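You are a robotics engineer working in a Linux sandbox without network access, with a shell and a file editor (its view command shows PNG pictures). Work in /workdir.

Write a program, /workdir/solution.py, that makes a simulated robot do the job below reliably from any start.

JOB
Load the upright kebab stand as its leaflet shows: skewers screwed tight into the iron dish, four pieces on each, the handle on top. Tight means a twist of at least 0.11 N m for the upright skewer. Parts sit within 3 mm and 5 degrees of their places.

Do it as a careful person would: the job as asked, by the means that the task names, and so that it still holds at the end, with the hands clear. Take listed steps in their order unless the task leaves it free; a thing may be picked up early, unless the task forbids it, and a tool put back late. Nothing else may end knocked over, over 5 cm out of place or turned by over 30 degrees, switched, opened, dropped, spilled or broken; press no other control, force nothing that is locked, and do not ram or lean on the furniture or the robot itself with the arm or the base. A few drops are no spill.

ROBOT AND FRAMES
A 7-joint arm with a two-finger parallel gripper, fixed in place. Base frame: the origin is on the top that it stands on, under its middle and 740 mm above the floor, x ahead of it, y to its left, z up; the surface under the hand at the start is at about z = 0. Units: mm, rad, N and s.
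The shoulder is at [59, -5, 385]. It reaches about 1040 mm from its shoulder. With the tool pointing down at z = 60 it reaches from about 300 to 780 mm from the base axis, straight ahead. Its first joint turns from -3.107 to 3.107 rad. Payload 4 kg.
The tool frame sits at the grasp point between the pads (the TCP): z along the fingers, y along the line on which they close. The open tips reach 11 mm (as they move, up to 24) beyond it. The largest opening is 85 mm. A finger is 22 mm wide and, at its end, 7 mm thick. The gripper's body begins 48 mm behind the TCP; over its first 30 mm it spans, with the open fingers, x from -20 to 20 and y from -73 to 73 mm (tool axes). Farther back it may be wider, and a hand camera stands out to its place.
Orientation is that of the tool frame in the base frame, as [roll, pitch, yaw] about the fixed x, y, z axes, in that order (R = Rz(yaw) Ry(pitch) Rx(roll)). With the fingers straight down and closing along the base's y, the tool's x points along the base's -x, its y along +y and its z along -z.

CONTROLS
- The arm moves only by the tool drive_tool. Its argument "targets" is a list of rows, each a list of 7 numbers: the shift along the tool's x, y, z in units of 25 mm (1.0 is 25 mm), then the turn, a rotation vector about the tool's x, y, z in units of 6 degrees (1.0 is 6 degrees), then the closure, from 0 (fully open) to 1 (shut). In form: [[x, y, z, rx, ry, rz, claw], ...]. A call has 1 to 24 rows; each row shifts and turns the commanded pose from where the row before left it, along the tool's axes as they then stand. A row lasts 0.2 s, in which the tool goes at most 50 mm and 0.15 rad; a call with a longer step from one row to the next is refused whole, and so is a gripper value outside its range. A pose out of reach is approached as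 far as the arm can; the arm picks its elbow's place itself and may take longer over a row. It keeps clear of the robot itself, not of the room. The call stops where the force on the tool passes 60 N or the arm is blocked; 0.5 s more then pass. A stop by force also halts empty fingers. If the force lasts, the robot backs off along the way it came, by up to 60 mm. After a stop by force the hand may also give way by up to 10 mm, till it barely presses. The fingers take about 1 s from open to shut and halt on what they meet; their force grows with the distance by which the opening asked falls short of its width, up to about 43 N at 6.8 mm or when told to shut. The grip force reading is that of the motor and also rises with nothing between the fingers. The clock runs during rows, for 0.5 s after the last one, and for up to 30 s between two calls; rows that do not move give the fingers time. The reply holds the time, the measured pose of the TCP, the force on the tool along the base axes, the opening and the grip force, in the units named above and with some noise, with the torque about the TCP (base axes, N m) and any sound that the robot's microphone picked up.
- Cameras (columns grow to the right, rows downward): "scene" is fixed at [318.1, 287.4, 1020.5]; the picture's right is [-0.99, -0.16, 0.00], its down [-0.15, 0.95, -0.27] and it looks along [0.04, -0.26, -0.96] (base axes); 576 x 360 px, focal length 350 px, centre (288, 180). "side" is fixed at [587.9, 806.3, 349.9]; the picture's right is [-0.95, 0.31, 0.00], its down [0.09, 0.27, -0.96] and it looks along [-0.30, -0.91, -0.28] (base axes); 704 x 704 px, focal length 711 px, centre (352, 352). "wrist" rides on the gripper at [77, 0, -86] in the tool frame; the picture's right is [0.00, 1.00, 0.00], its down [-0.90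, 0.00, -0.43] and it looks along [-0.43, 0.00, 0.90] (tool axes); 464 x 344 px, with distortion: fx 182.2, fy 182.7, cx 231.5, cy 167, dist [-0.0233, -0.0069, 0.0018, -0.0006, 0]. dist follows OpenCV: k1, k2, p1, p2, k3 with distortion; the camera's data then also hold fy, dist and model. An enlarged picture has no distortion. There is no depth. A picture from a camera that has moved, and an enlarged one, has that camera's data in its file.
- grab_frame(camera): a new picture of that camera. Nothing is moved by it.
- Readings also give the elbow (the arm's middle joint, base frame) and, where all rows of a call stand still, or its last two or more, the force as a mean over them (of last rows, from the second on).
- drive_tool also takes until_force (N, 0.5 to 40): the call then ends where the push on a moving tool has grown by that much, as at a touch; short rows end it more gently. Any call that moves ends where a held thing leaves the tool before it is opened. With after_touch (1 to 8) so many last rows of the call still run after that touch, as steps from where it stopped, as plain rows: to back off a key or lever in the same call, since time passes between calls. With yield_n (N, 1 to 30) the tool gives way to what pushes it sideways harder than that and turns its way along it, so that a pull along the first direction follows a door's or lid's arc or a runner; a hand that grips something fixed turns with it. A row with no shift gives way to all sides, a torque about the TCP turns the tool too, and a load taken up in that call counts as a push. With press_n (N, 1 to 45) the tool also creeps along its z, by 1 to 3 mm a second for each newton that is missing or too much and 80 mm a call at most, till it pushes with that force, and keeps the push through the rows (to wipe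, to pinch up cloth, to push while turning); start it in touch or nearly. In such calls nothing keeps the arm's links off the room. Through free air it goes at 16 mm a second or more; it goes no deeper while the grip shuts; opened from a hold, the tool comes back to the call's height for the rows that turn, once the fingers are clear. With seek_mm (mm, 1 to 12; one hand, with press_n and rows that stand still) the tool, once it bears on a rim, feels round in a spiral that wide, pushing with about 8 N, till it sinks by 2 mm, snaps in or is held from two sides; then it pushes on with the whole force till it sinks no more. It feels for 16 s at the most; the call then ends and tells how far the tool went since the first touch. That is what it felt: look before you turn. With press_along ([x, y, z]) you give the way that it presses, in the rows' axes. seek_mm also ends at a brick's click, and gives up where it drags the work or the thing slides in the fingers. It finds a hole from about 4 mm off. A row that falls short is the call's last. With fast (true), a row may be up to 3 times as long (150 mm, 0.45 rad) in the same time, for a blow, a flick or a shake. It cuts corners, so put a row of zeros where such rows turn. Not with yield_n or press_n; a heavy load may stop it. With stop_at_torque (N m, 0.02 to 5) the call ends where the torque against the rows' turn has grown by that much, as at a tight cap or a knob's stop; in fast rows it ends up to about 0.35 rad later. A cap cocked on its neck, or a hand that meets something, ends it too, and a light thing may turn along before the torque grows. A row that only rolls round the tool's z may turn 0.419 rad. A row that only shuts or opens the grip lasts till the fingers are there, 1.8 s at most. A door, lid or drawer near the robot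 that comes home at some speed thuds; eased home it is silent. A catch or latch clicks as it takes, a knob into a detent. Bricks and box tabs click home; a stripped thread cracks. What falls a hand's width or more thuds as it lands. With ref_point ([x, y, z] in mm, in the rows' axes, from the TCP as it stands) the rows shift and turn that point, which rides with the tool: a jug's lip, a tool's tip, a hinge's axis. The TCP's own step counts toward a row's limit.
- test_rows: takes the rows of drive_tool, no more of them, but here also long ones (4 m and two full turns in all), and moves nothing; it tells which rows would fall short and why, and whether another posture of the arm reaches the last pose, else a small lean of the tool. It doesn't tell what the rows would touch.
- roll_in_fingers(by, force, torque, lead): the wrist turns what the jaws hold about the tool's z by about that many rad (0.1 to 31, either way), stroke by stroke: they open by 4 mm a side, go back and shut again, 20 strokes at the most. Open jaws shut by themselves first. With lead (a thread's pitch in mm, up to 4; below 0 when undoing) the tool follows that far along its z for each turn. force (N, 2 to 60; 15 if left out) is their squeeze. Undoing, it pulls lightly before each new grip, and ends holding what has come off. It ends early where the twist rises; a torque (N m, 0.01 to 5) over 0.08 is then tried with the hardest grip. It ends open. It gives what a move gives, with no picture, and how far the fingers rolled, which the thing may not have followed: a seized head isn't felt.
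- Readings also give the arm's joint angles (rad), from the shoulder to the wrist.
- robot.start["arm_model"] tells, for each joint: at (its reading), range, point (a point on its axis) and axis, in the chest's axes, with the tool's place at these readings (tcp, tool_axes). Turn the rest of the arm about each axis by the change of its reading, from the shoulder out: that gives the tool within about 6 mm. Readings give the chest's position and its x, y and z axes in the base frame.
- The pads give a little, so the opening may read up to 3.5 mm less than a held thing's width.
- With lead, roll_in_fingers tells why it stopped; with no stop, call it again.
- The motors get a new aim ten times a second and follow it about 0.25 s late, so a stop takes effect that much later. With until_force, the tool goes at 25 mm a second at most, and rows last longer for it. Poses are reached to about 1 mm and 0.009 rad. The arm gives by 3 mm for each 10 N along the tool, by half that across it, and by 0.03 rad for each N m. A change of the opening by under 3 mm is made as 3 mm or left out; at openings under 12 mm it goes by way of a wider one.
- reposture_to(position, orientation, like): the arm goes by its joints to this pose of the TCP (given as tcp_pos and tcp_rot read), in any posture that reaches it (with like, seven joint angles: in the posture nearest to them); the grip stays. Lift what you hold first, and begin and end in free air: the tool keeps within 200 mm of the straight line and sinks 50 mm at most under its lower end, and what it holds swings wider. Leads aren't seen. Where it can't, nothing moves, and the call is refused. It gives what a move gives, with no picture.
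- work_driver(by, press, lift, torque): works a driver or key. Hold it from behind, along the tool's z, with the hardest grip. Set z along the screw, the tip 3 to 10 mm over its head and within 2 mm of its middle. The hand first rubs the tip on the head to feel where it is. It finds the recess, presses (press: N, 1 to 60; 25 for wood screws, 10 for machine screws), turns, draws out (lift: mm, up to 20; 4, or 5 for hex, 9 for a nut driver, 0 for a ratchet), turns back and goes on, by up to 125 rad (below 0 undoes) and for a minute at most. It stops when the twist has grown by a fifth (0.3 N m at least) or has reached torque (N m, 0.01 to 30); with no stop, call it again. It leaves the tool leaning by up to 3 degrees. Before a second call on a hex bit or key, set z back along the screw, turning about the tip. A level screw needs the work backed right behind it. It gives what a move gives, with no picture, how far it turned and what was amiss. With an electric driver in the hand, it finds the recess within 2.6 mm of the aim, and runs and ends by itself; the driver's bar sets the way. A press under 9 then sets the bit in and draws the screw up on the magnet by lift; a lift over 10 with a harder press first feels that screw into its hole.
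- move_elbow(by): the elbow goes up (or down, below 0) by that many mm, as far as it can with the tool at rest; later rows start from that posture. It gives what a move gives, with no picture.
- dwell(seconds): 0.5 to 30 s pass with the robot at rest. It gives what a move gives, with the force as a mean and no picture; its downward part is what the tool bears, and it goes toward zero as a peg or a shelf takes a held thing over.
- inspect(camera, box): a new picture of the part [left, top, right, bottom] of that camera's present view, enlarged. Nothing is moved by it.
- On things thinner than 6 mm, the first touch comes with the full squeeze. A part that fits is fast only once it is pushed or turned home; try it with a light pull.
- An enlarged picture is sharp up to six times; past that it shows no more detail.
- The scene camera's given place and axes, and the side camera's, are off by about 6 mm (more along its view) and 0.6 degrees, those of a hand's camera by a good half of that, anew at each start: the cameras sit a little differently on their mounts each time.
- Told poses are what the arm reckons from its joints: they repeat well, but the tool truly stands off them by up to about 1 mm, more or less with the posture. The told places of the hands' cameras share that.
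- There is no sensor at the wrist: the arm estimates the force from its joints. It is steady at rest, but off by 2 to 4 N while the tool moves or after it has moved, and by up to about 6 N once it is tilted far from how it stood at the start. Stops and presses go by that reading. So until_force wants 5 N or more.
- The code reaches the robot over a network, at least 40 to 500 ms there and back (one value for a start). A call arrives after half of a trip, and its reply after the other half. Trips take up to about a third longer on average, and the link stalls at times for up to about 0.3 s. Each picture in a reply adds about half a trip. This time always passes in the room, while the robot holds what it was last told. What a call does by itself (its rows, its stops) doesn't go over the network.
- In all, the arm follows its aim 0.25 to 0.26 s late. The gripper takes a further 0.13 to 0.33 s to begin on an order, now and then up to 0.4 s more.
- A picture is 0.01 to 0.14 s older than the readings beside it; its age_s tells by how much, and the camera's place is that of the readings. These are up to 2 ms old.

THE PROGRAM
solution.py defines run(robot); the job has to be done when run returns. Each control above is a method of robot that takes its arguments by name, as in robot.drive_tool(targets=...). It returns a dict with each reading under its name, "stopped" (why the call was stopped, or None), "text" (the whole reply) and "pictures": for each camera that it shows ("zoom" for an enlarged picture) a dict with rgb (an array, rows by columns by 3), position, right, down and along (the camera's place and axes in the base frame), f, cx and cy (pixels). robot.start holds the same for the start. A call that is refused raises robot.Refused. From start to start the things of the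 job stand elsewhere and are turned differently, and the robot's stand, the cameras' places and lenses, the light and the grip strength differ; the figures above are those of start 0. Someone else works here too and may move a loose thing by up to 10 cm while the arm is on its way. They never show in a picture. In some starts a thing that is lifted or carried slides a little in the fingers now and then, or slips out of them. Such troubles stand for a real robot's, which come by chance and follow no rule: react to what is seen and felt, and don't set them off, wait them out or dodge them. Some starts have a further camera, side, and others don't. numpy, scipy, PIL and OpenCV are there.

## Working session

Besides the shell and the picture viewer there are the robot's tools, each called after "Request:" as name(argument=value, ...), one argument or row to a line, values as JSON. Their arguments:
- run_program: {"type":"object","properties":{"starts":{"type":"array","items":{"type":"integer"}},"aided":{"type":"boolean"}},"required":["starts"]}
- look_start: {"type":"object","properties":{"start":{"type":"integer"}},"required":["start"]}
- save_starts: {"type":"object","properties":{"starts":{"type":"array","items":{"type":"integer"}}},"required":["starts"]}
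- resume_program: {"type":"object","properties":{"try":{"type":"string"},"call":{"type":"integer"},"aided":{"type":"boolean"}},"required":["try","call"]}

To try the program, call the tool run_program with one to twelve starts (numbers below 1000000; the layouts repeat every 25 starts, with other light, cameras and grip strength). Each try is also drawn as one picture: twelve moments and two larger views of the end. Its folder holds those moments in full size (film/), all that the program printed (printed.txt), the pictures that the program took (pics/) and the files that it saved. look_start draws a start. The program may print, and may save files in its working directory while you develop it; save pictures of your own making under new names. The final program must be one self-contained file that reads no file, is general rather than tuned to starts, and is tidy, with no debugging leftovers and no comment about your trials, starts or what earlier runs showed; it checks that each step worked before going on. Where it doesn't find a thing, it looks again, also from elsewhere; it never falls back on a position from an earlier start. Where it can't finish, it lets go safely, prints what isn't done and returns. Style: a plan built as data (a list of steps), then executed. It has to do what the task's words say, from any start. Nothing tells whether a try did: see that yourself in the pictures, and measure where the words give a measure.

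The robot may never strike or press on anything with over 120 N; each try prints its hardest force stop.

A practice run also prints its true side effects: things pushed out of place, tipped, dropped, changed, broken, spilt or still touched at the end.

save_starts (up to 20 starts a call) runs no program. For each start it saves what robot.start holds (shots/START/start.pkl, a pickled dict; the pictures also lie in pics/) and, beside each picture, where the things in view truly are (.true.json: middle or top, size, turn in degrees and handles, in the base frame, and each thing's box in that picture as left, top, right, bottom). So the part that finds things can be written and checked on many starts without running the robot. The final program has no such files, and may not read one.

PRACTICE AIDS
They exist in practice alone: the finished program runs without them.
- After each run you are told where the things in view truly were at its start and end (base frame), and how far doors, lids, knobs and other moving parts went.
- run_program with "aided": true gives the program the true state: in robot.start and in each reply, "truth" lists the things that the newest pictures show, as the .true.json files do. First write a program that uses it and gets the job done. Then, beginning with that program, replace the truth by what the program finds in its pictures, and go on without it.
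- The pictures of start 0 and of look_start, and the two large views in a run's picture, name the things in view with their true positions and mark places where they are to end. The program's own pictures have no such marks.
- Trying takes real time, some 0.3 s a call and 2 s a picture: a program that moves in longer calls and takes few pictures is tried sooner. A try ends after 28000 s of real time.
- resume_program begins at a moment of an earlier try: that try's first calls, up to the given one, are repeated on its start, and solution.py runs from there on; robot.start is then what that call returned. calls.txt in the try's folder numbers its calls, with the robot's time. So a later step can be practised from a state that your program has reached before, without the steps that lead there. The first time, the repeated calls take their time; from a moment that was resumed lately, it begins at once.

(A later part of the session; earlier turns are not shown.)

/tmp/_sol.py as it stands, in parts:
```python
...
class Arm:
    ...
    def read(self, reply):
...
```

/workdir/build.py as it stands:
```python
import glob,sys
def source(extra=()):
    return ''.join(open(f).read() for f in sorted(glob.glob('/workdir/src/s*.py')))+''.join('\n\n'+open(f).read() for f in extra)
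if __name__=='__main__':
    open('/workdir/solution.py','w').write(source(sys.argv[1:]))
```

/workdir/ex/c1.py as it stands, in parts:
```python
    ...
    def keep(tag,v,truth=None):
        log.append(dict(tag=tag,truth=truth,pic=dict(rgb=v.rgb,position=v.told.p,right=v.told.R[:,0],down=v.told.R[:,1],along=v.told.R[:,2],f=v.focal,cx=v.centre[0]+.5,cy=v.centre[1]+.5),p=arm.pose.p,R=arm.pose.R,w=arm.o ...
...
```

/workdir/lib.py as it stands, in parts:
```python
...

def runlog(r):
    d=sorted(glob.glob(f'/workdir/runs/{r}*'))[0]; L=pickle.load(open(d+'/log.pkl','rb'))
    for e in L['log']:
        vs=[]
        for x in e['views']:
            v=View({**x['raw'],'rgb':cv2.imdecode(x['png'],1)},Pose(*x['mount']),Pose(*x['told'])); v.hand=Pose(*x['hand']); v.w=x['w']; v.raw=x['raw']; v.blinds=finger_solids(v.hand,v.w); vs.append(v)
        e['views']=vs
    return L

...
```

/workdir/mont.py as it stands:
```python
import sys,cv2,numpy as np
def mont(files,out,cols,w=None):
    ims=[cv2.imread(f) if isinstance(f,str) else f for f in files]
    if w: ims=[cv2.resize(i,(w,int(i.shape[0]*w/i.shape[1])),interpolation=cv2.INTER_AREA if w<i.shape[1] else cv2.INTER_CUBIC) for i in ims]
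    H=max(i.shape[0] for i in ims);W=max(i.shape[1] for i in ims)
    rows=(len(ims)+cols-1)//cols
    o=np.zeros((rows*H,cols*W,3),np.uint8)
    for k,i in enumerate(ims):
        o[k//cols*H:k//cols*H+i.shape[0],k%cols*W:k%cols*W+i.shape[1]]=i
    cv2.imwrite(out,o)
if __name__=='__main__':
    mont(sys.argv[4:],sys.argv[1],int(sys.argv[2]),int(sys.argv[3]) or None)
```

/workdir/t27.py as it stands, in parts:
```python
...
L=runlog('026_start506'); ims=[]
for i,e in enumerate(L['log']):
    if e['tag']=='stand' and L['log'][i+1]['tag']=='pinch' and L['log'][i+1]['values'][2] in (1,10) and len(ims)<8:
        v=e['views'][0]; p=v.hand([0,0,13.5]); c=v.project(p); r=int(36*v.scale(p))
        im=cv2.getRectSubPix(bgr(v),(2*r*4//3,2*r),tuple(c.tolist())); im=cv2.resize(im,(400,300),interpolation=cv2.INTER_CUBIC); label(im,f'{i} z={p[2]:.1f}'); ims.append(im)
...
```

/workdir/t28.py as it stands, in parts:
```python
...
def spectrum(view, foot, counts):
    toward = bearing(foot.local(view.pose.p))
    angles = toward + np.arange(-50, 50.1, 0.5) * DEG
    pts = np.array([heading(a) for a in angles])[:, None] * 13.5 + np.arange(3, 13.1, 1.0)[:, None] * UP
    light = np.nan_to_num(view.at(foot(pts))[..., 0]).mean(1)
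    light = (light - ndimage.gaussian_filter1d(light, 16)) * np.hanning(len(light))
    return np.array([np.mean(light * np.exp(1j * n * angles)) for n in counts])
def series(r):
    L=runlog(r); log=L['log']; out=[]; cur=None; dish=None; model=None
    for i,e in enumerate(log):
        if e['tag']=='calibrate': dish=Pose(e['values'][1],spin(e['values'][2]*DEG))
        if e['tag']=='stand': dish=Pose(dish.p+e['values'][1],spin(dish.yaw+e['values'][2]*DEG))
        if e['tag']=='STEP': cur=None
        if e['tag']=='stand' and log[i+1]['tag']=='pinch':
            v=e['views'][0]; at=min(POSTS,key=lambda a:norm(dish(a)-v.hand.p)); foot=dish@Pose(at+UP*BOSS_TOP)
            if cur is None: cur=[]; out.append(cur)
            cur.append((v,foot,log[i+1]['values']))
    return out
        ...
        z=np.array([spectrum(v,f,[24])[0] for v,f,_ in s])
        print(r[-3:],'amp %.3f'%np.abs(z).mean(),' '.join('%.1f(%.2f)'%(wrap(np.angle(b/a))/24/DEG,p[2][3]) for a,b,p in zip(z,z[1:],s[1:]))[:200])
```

```bash
cd /workdir; python t28.py; for r in runs/025_*; do echo $r; grep pinch $r/log.txt | awk '{printf "%s:%s/%s ", $5,$6,$7} END {print ""}'; done
```

```text
{14: 0.005, 15: 0.006, 16: 0.008, 17: 0.011, 18: 0.014, 19: 0.016, 20: 0.016, 21: 0.015, 22: 0.013, 23: 0.012, 24: 0.013, 25: 0.013, 26: 0.013, 27: 0.012, 28: 0.01, 29: 0.008, 30: 0.005, 31: 0.003, 32: 0.002, 33: 0.002, 34: 0.001, 35: 0.001, 36: 0.001, 37: 0.001, 38: 0.001, 39: 0.001}
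506 amp 0.013 -6.2(0.10) -4.9(0.02) -5.4(0.30) -1.2(0.03) 2.0(0.11) -0.8(0.17) -0.8(0.15) 0.9(-0.06) -1.2(0.14) 1.2(-0.01) -0.8(0.09) 0.0(0.06) 0.0(0.05) 0.8(-0.15) -0.5(-0.05) -0.5(0.26) 0.2(0.07) 0.9(0.20)
506 amp 0.013 0.3(-0.05) 0.0(-0.11) -1.3(0.09) -0.1(0.31) 1.2(-0.03) -1.0(0.01) 0.3(0.14) 1.0(0.11) 0.8(-0.06) -1.8(0.12) 1.5(0.13) 0.1(0.21) -0.3(0.01) -0.1(-0.10) 0.6(0.01) -0.6(0.03) 0.6(0.27) -0.9(0.30)
506 amp 0.012 0.6(0.08) 1.5(-0.10) -1.9(0.05) -0.1(0.06) 0.9(-0.02) -1.0(0.19) 0.3(-0.11) -0.2(-0.07) 1.3(-0.03) 1.3(0.20) -0.2(0.19) -2.4(0.34)
506 amp 0.013 -6.9(0.11) -3.2(-0.31) -1.1(-0.03) -0.9(0.10) -5.0(0.18) -2.4(0.26) 0.7(0.12) -0.9(0.14) 1.8(0.10) -0.3(0.06) -1.1(0.19) -3.7(0.00)
506 amp 0.010 -6.6(0.01) -2.3(0.24) -3.5(0.20) -0.9(0.25)
403 amp 0.007 -1.4(0.15) -5.5(0.07) -6.7(0.13) -2.5(0.37) 0.0(0.37)
403 amp 0.006 -5.4(0.00) -5.8(0.08) -2.1(0.27) 0.4(0.10) -0.1(0.14) -3.5(0.39) 1.9(0.32)
403 amp 0.010 -6.5(0.31) -4.6(0.18)
423 amp 0.003 4.9(0.24) -6.0(0.17)
423 amp 0.005 0.1(0.18) -4.5(0.26)
423 amp 0.011 -5.4(0.21) -4.8(0.24)
419 amp 0.003 -6.0(0.31) -6.6(0.34)
419 amp 0.009 -3.2(0.13) -6.1(0.25)
419 amp 0.012 -7.4(0.04) -3.6(0.08) -3.4(0.25) -0.2(0.02) 1.1(0.01) -2.3(0.04) 1.2(0.36) -0.5(0.37)
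405 amp 0.003 -1.8(0.23) 3.8(0.21)
405 amp 0.009 -6.6(0.09) -5.7(0.26) -0.7(0.39)
405 amp 0.013 -4.3(0.07) -1.2(0.20) -6.1(0.12) -2.9(0.25)
runs/025_start403
1:-0.11/0.50 2:0.15/0.56 3:0.07/0.35 4:0.13/0.29 5:0.37/-0.02 6:0.37/-2.44 1:0.12/0.50 2:0.00/0.30 3:0.08/0.40 4:0.27/0.07 5:0.10/-0.46 6:0.14/-0.49 7:0.39/-0.30 8:0.32/-2.90 1:-0.02/-0.17 2:0.31/-0.73 3:0.18/-0.70 
runs/025_start405
1:0.11/0.03 2:0.23/-0.10 3:0.21/-1.11 1:0.06/-1.36 2:0.09/-1.52 3:0.26/-1.16 4:0.39/-2.32 1:0.10/0.08 2:0.07/-0.04 3:0.20/-0.10 4:0.12/-0.23 5:0.25/-0.92 
runs/025_start407
1:0.32/-0.37 2:0.17/-0.34 1:0.05/-0.28 2:0.11/0.19 3:0.54/0.21 4:0.35/-1.69 1:-0.18/-0.17 2:0.08/-0.53 3:0.43/-1.60 4:0.50/-6.99 
runs/025_start409
1:-0.05/-0.04 2:0.15/0.04 3:0.04/-0.25 4:0.53/-2.57 1:0.14/-0.21 2:0.28/-0.02 3:0.24/-0.96 1:0.01/-0.27 2:0.10/-0.13 3:0.16/-0.22 4:0.25/-1.00 5:0.07/-1.33 6:0.10/-1.58 7:0.26/-2.08 8:0.49/-3.88 
runs/025_start414
1:0.05/0.20 2:0.15/-0.16 3:0.20/-0.18 4:0.42/-4.14 1:0.21/-1.07 2:0.11/-1.11 3:0.31/-0.46 1:0.08/0.40 2:0.25/0.11 3:0.08/0.32 4:0.23/-0.15 
runs/025_start415
1:0.24/-0.19 2:0.25/-0.24 1:0.10/-0.86 2:0.16/-0.85 3:0.29/-0.59 4:0.37/-1.57 1:-0.09/-0.04 2:0.27/-0.19 3:0.20/0.03 
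runs/025_start417
1:0.26/-0.55 2:0.09/-0.92 3:0.01/-0.81 4:0.35/-2.67 1:0.03/1.07 2:0.11/0.15 3:0.31/-0.96 4:0.28/-0.46 1:0.22/0.19 2:0.17/0.48 3:0.18/0.04 
runs/025_start418
1:-0.04/-0.08 2:0.10/-0.26 3:0.13/-0.47 4:0.43/-1.43 5:0.36/-6.63 1:0.04/-0.80 2:0.09/-0.65 3:0.14/-1.00 4:0.17/-0.87 5:0.29/-0.87 6:0.30/-2.19 1:-0.22/0.30 2:0.12/0.29 3:0.19/0.32 4:0.05/0.91 5:0.50/-0.21 
runs/025_start419
1:0.09/0.02 2:0.31/-0.10 3:0.34/-0.21 1:0.24/-0.05 2:0.13/-1.80 3:0.25/-1.21 1:0.08/0.33 2:0.04/0.23 3:0.08/0.07 4:0.25/0.20 5:0.02/-0.07 6:0.01/-0.48 7:0.04/-0.11 8:0.36/-0.82 9:0.37/-0.91 
runs/025_start420
1:0.26/-0.38 2:0.15/-0.85 3:0.13/-1.49 4:0.33/-2.76 5:0.35/-4.21 1:0.11/-0.11 2:0.17/-0.04 3:0.44/-0.37 4:0.27/-0.73 1:0.12/-0.19 2:0.15/-0.40 3:0.16/0.40 4:0.50/-2.39 
runs/025_start423
1:0.07/-0.12 2:0.24/-0.41 3:0.17/-0.32 1:0.01/0.97 2:0.18/0.06 3:0.26/-0.38 1:0.14/0.16 2:0.21/0.02 3:0.24/0.13 
runs/025_start424
1:0.07/-0.11 2:-0.09/-0.25 3:0.24/-0.43 4:0.08/-0.44 5:0.38/-3.01 1:0.13/-0.29 2:0.28/-0.69 3:0.10/-0.13 4:0.34/-0.54 1:0.23/-0.03 2:0.14/-0.18 3:0.10/0.08 4:0.19/-0.11 5:-0.04/-0.14 6:0.16/-0.08 7:0.39/-1.75 8:0.43/-5.04 
```

```bash
cd /workdir; ls runs | tail -25; cat runs/025_start423/*.txt | head -60 | cut -c1-220
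```

```text
023_start324
024_start307
024_start309
024_start314
024_start315
025_start403
025_start405
025_start407
025_start409
025_start414
025_start415
025_start417
025_start418
025_start419
025_start420
025_start423
025_start424
026_start500
026_start501
026_start502
026_start504
026_start506
026_start508
026_start510
026_start521
1 2.1 s drive_tool
2 3.9 s drive_tool
3 4.2 s grab_frame
4 4.8 s test_rows
5 8.4 s drive_tool
6 8.8 s inspect
7 9.2 s grab_frame
8 12.5 s test_rows
9 15.9 s drive_tool
10 16.2 s inspect
11 16.7 s grab_frame
12 17.1 s test_rows
13 21.9 s drive_tool
14 22.3 s inspect
15 22.7 s grab_frame
16 23.2 s test_rows
17 26.6 s drive_tool
18 26.9 s inspect
19 27.4 s inspect
20 27.9 s test_rows
21 31.5 s drive_tool
22 35.1 s drive_tool
23 35.4 s inspect
24 35.9 s test_rows
25 38.3 s drive_tool
26 38.6 s inspect
27 39.1 s test_rows
28 43.1 s drive_tool
29 43.4 s inspect
30 43.8 s test_rows
31 47.8 s drive_tool
32 48.1 s inspect
33 48.6 s test_rows
34 52.6 s drive_tool
35 52.9 s inspect
36 64.4 s test_rows
37 67.9 s drive_tool
38 68.2 s inspect
39 68.7 s test_rows
40 72.7 s drive_tool
41 73.0 s inspect
42 73.5 s test_rows
43 77.5 s drive_tool
44 77.7 s inspect
45 79.1 s test_rows
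46 83.2 s drive_tool
47 83.5 s inspect
48 84.0 s test_rows
49 87.3 s drive_tool
50 87.6 s inspect
51 88.0 s test_rows
52 91.2 s drive_tool
53 91.5 s inspect
54 94.6 s drive_tool
55 96.9 s drive_tool
56 101.0 s reposture_to
57 101.3 s test_rows
58 104.9 s drive_tool
59 107.5 s drive_tool
60 109.8 s drive_tool
```

```bash
cd /workdir; cat > t29.py <<'E'
from t28 import *
for d in sorted(glob.glob('runs/02[56]_*')):
    r=d[5:]
    try: S=series(r)
    except Exception as e: print(r,repr(e)); continue
    for s in S:
        if len(s)<5: continue
        z=np.array([spectrum(v,f,[24])[0] for v,f,_ in s])
        print(r[-3:],'amp %.3f'%np.abs(z).mean(),' '.join('%d:%.2f'%(i,abs(z[i-4:i].sum())/np.abs(z[i-4:i]).sum()) for i in range(4,len(z)+1))[:130], '| tw',' '.join('%.2f'%p[2][3] for p in s[:9]))
E
python t29.py; cat src/s7_parts.py
```

```text
# --------------------------------------------------------------------------
# The parts, and what is known of where they are
# --------------------------------------------------------------------------

POSTS = [heading(k * 120 * DEG) * 47.0 for k in range(3)]
DISH_RADIUS, DISH_FLOOR, BOSS_TOP, STUD_TOP = 85.8, 7.2, 18.0, 27.4
NUT_WIDTH, NUT_HEIGHT, ROD_WIDTH, ROD_TOP, SKEWER_LENGTH = 27.5, 16.0, 7.0, 113.4, 132.0
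KNOB_WIDTH, KNOB_MIDDLE, HANDLE_HEIGHT, EYE_HEIGHT = 26.0, 20.0, 32.0, 7.8
PITCH = 1.0
TIP = BOSS_TOP + SKEWER_LENGTH
LEDGE = BOSS_TOP + ROD_TOP

DISH_RIM = Turned([(80, 0), (DISH_RADIUS, 17)], [(DISH_RADIUS, 17), (82, 17), (76, DISH_FLOOR)], bore=80.5)
BOSS = Turned([(10.9, DISH_FLOOR), (10.9, 17.9)], [(10.9, 17.9)], [(DISH_FLOOR, 17.9)])
STUD = Turned([(2.1, 17.9), (2.1, STUD_TOP)], [(1.95, STUD_TOP)], [(17.9, STUD_TOP)])
SKEWER = [
    Turned([(13.7, 0), (13.7, 15.8)], [(13.05, 15.8)]),
    Turned([(3.5, 15.8), (3.5, ROD_TOP), (2, ROD_TOP + 0.01), (2, 130.2), (0, SKEWER_LENGTH)],
           [(3.24, ROD_TOP), (2, 130.2)], [(15.8, ROD_TOP), (ROD_TOP + 0.1, 130.2)]),
]
FALLEN_SKEWER = SKEWER + [Turned([(13.7, 0), (13.7, 15.8)], [(13.4, 0)], [(0.5, 15.3)])]
LYING = Pose([-SKEWER_LENGTH / 2, 0, 15.3], rot([0, 96 * DEG, 0]))
HANDLE = [
    Turned([(11, 0), (11, 9), (13, 12), (13, 27), (10, HANDLE_HEIGHT)]),
    *(Turned([(8.03, 0), (8.03, EYE_HEIGHT)], [(8.03, EYE_HEIGHT), (2.34, EYE_HEIGHT)], bore=2.1, at=at)
      for at in POSTS),
    *(Ridge(*Pose(R=spin(bearing(at)))([[16, y, 6.5], [37, y, 6.5]])) for at in POSTS for y in (-3.43, 3.43)),
]
SLATE_EDGES = [Ridge([*a, 10.7], [*b, 10.7]) for x, y in itertools.product((-133, 133), (-106.4, 106.4))
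               for a, b in (([0, y], [0.94 * x, y]), ([x, 0], [x, 0.92 * y]))]


class Part:
    """A skewer, a piece or the handle, which is fitted along its z axis.

    `doubt` is how far its pose may be off, `sag` how far it can slide down in the fingers.
    """

    def __init__(self, name, pose, doubt=0.0):
        self.name, self.pose, self.doubt = name, pose, doubt
        self.kind = KINDS.get(name)
        self.half = np.array([self.kind.width, self.kind.width, self.kind.height]) / 2 if self.kind else None
        self.round = not (self.kind and self.kind.square)
        self.sag = {"skewer": 45.0, "handle": 20.0}.get(name, 5.0)
        self.snags = 0

    @property
    def underside(self):
        return self.half[2] if self.kind else 0.0

    def flipped(self):
        return Part(self.name, self.pose @ Pose(R=rot([np.pi, 0, 0])))

    def as_it_lies(self):
        """This piece taken as a plain block that stands on whichever side is lowest."""
        level = unit(np.cross(UP, self.pose.axis))
        side = self.pose.R[:, :2] @ ([1, 0] if abs(self.pose.R[2, 0]) > abs(self.pose.R[2, 1]) else [0, 1])
        up = np.cross(self.pose.axis, level) if self.round else side * np.sign(side[2])
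        block_ = Part(self.name, Pose(self.pose.p, np.column_stack([self.pose.axis, np.cross(up, self.pose.axis), up])))
        block_.half, block_.round = self.half[::-1], False
        return block_

    @property
    def middle(self):
        return self.pose([0, 0, {"skewer": SKEWER_LENGTH / 2, "handle": HANDLE_HEIGHT / 2}.get(self.name, 0)])

    def solids(self, frame=Pose()):
        pose, grow = frame @ self.pose, self.doubt
        if self.name == "skewer":
            return [post(pose, NUT_WIDTH / 2, 0, NUT_HEIGHT, grow), post(pose, ROD_WIDTH / 2, 0, SKEWER_LENGTH, grow)]
        if self.name == "handle":
            return [post(pose, KNOB_WIDTH / 2, 0, HANDLE_HEIGHT, grow), post(pose, 55, 0, EYE_HEIGHT, grow)]
        if self.round or self.doubt > 2:
            return [post(pose, self.half[1], -self.half[2], self.half[2], grow)]
        return [block(pose, 2 - self.half, self.half - 2, grow + 2)]

    def balls(self, pose):
        """The part at this pose, as balls."""
        if self.name == "skewer":
            balls = np.vstack([balls_in_box([-14, -14, 0], [14, 14, NUT_HEIGHT]), balls_along(UP * 20, UP * 128, 4)])
        elif self.name == "handle":
            balls = np.vstack([balls_along(UP * 8, at + UP * 8, 8) for at in POSTS])
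        else:
            balls = balls_in_box(-self.half, self.half)
        return np.column_stack([pose(balls[:, :3]), balls[:, 3]])


class World:
    """The map of the counter. Fitted parts have their poses in the dish's frame."""

    def __init__(self):
        self.dish = self.leaflet = self.rack = self.slate = self.lid = None
        self.loose, self.lost = [], {}
        self.stacks = [[] for _ in POSTS]

    def fitted(self):
        return [part for stack in self.stacks for part in stack]

    def places(self):
        """The middles of all the parts on the map."""
        return [part.middle for part in self.loose] + [self.dish(part.middle) for part in self.fitted()]

    def solids(self, but=None):
        """The obstacles. Until the leaflet is found, nothing below its height counts as clear."""
        solids = ROBOT_SOLIDS + [block(Pose(), [-2000, -2000, -100], [2000, 2000, 0 if self.leaflet else 280])]
        if not self.leaflet:
            return solids
        half = LEAFLET_WIDTH / 2
        solids += [
            block(leaflet_face(self.leaflet), [-half, 0, -150], [half, LEAFLET_HEIGHT, 0], 12),
            block(self.leaflet, [-2000, 185, 0], [2000, 400, 2000], 15),
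            post(self.dish, DISH_RADIUS, 0, DISH_FLOOR),
            Solid("ring", self.dish.raised(8.5), [DISH_RADIUS - 4, 4, 8.5]),
            block(self.rack, -RACK_SIZE * [0.5, 0.5, 0], RACK_SIZE * [0.5, 0.5, 1]),
            block(self.slate, (SLATE_SIZE + 5) * [-0.5, -0.5, 0], (SLATE_SIZE + [5, 5, 0]) * [0.5, 0.5, 1]),
        ]
        for at, stack in zip(POSTS, self.stacks):
            solids.append(post(self.dish @ Pose(at), 11, 0, BOSS_TOP if stack else STUD_TOP))
        if self.lid:
            solids += [post(self.lid, radius, 0, top) for radius, top in ((LID_RADIUS, 15), (95, 32), (25, 65))]
        solids += [solid for part in self.fitted() if part is not but for solid in part.solids(self.dish)]
        return solids + [solid for part in self.loose if part is not but for solid in part.solids()]

    def floor(self, point):
        """The height of what a thing at this point stands on."""
        for pose, size in ((self.slate, SLATE_SIZE), (self.rack, RACK_SIZE)):
            if (np.abs(pose.local(point)[:2]) < size[:2] / 2).all():
                return size[2]
        return DISH_FLOOR if norm((point - self.dish.p)[:2]) < DISH_RADIUS else 0.0

    def mislay(self, part, near):
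        """Notes where to look first for a part that has got away."""
        self.lost[part.name] = at_height(near, self.floor(near))

    def stand_model(self):
        """The dish with all that is fitted to its studs."""
        model = [DISH_RIM]
        for at, stack in zip(POSTS, self.stacks):
            if not stack:
                model += [BOSS.moved(at), STUD.moved(at)]
            for part in stack:
                if part.kind:
                    radius = part.kind.width * 0.6
                    model.append(Turned([(radius, -part.underside), (radius, part.underside)], at=part.pose.p))
                else:
                    model += [body.moved(part.pose.p) for body in SKEWER]
        return model

    def seat(self, name, post_number):
        """Where the next piece on this skewer belongs, in the dish's frame: on the stack, a face to the middle."""
        height = BOSS_TOP + NUT_HEIGHT + sum(part.kind.height for part in self.stacks[post_number][1:])
        at = POSTS[post_number]
        return Pose(at + UP * (height + KINDS[name].height / 2), spin(bearing(at)))

    def free_spots(self, near):
        """Places on the slate with room for the fingers round them, the nearest first."""
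        grid = np.array(list(itertools.product(range(-100, 101, 25), range(-75, 76, 25))), float)
        spots = self.slate(flat(grid, SLATE_SIZE[2]))
        room = np.array([min([norm((part.pose.p - spot)[:2]) for part in self.loose] + [85.0]) for spot in spots])
        awkward = np.maximum(np.abs(np.linalg.norm((spots - SHOULDER)[:, :2], axis=1) - 470) - 110, 0)
        return spots[np.argsort(0.1 * np.linalg.norm(spots - near, axis=1) + 0.3 * awkward - room)]bash:  9099 Killed                     python t29.py
```

```bash
cd /workdir; python - <<'E'
import re
s=open('lib.py').read()
s=s.replace("def runlog(r):","def runlog(r,keep=lambda log,i:True):").replace("""    for e in L['log']:
        vs=[]
        for x in e['views']:""","""    for i,e in enumerate(L['log']):
        vs=[]
        for x in e['views'] if keep(L['log'],i) else []:""")
open('lib.py','w').write(s)
s=open('t28.py').read()
s=s.replace("L=runlog(r);","L=runlog(r,lambda log,i: i+1<len(log) and log[i+1]['tag']=='pinch');")
open('t28.py','w').write(s)
E
python t29.py
```

```text
403 amp 0.007 4:0.50 5:0.53 6:0.51 | tw -0.11 0.15 0.07 0.13 0.37 0.37
403 amp 0.006 4:0.37 5:0.55 6:0.94 7:0.86 8:0.84 | tw 0.12 0.00 0.08 0.27 0.10 0.14 0.39 0.32
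405 amp 0.013 4:0.17 5:0.12 | tw 0.10 0.07 0.20 0.12 0.25
409 amp 0.012 4:0.43 5:0.56 6:1.00 7:0.98 8:0.83 | tw 0.01 0.10 0.16 0.25 0.07 0.10 0.26 0.49
418 amp 0.005 4:0.51 5:0.43 | tw -0.04 0.10 0.13 0.43 0.36
418 amp 0.010 4:0.18 5:0.52 6:0.43 | tw 0.04 0.09 0.14 0.17 0.29 0.30
418 amp 0.007 4:0.27 5:0.31 | tw -0.22 0.12 0.19 0.05 0.50
419 amp 0.012 4:0.54 5:0.65 6:0.89 7:0.96 8:0.95 9:0.94 | tw 0.08 0.04 0.08 0.25 0.02 0.01 0.04 0.36 0.37
420 amp 0.010 4:0.28 5:0.80 | tw 0.26 0.15 0.13 0.33 0.35
424 amp 0.009 4:0.21 5:0.31 | tw 0.07 -0.09 0.24 0.08 0.38
424 amp 0.011 4:0.28 5:0.59 6:0.98 7:0.93 8:0.79 | tw 0.23 0.14 0.10 0.19 -0.04 0.16 0.39 0.43
500 amp 0.003 4:0.53 5:0.23 6:0.75 | tw 0.12 0.13 0.16 -0.12 0.37 0.27
500 amp 0.008 4:0.89 5:0.94 6:0.89 7:0.86 | tw 0.10 0.18 0.19 0.20 0.03 0.40 0.33
501 amp 0.009 4:0.27 5:0.76 | tw 0.18 0.01 0.01 0.09 0.38
501 amp 0.007 4:0.19 5:0.35 6:0.52 | tw -0.06 0.14 0.16 0.04 0.21 0.23
502 amp 0.010 4:0.16 5:0.11 | tw 0.45 0.07 0.03 0.13 0.04
506 amp 0.013 4:0.17 5:0.24 6:0.51 7:0.95 8:0.95 9:0.97 10:0.98 11:0.98 12:0.98 13:0.98 14:0.99 15:0.99 16:0.99 17:0.99 18:0.99 19:0.99 | tw 0.09 0.10 0.02 0.30 0.03 0.11 0.17 0.15 -0.06
506 amp 0.013 4:0.98 5:0.96 6:0.96 7:0.98 8:0.98 9:0.98 10:0.94 11:0.95 12:0.96 13:0.95 14:0.96 15:1.00 16:1.00 17:1.00 18:0.99 19:0.99 | tw 0.04 -0.05 -0.11 0.09 0.31 -0.03 0.01 0.14 0.11
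506 amp 0.012 4:0.94 5:0.94 6:0.93 7:0.99 8:0.99 9:0.99 10:0.97 11:0.93 12:0.91 13:0.91 | tw 0.14 0.08 -0.10 0.05 0.06 -0.02 0.19 -0.11 -0.07
506 amp 0.013 4:0.53 5:0.73 6:0.64 7:0.19 8:0.45 9:0.93 10:0.96 11:0.96 12:0.95 13:0.68 | tw -0.09 0.11 -0.31 -0.03 0.10 0.18 0.26 0.12 0.14
506 amp 0.010 4:0.28 5:0.49 | tw 0.09 0.01 0.24 0.20 0.25
508 amp 0.009 4:0.22 5:0.38 | tw 0.07 0.17 0.26 0.11 0.30
510 amp 0.007 4:0.54 5:0.91 | tw 0.06 0.06 0.20 -0.12 0.20
521 amp 0.014 4:0.33 5:0.24 | tw 0.13 0.12 0.18 0.25 0.35
521 amp 0.012 4:0.40 5:0.46 6:0.82 7:0.93 | tw 0.05 0.18 0.16 -0.06 0.23 0.27 0.24
521 amp 0.005 4:0.45 5:0.34 6:0.37 | tw 0.02 -0.10 0.07 0.18 0.21 0.29
```

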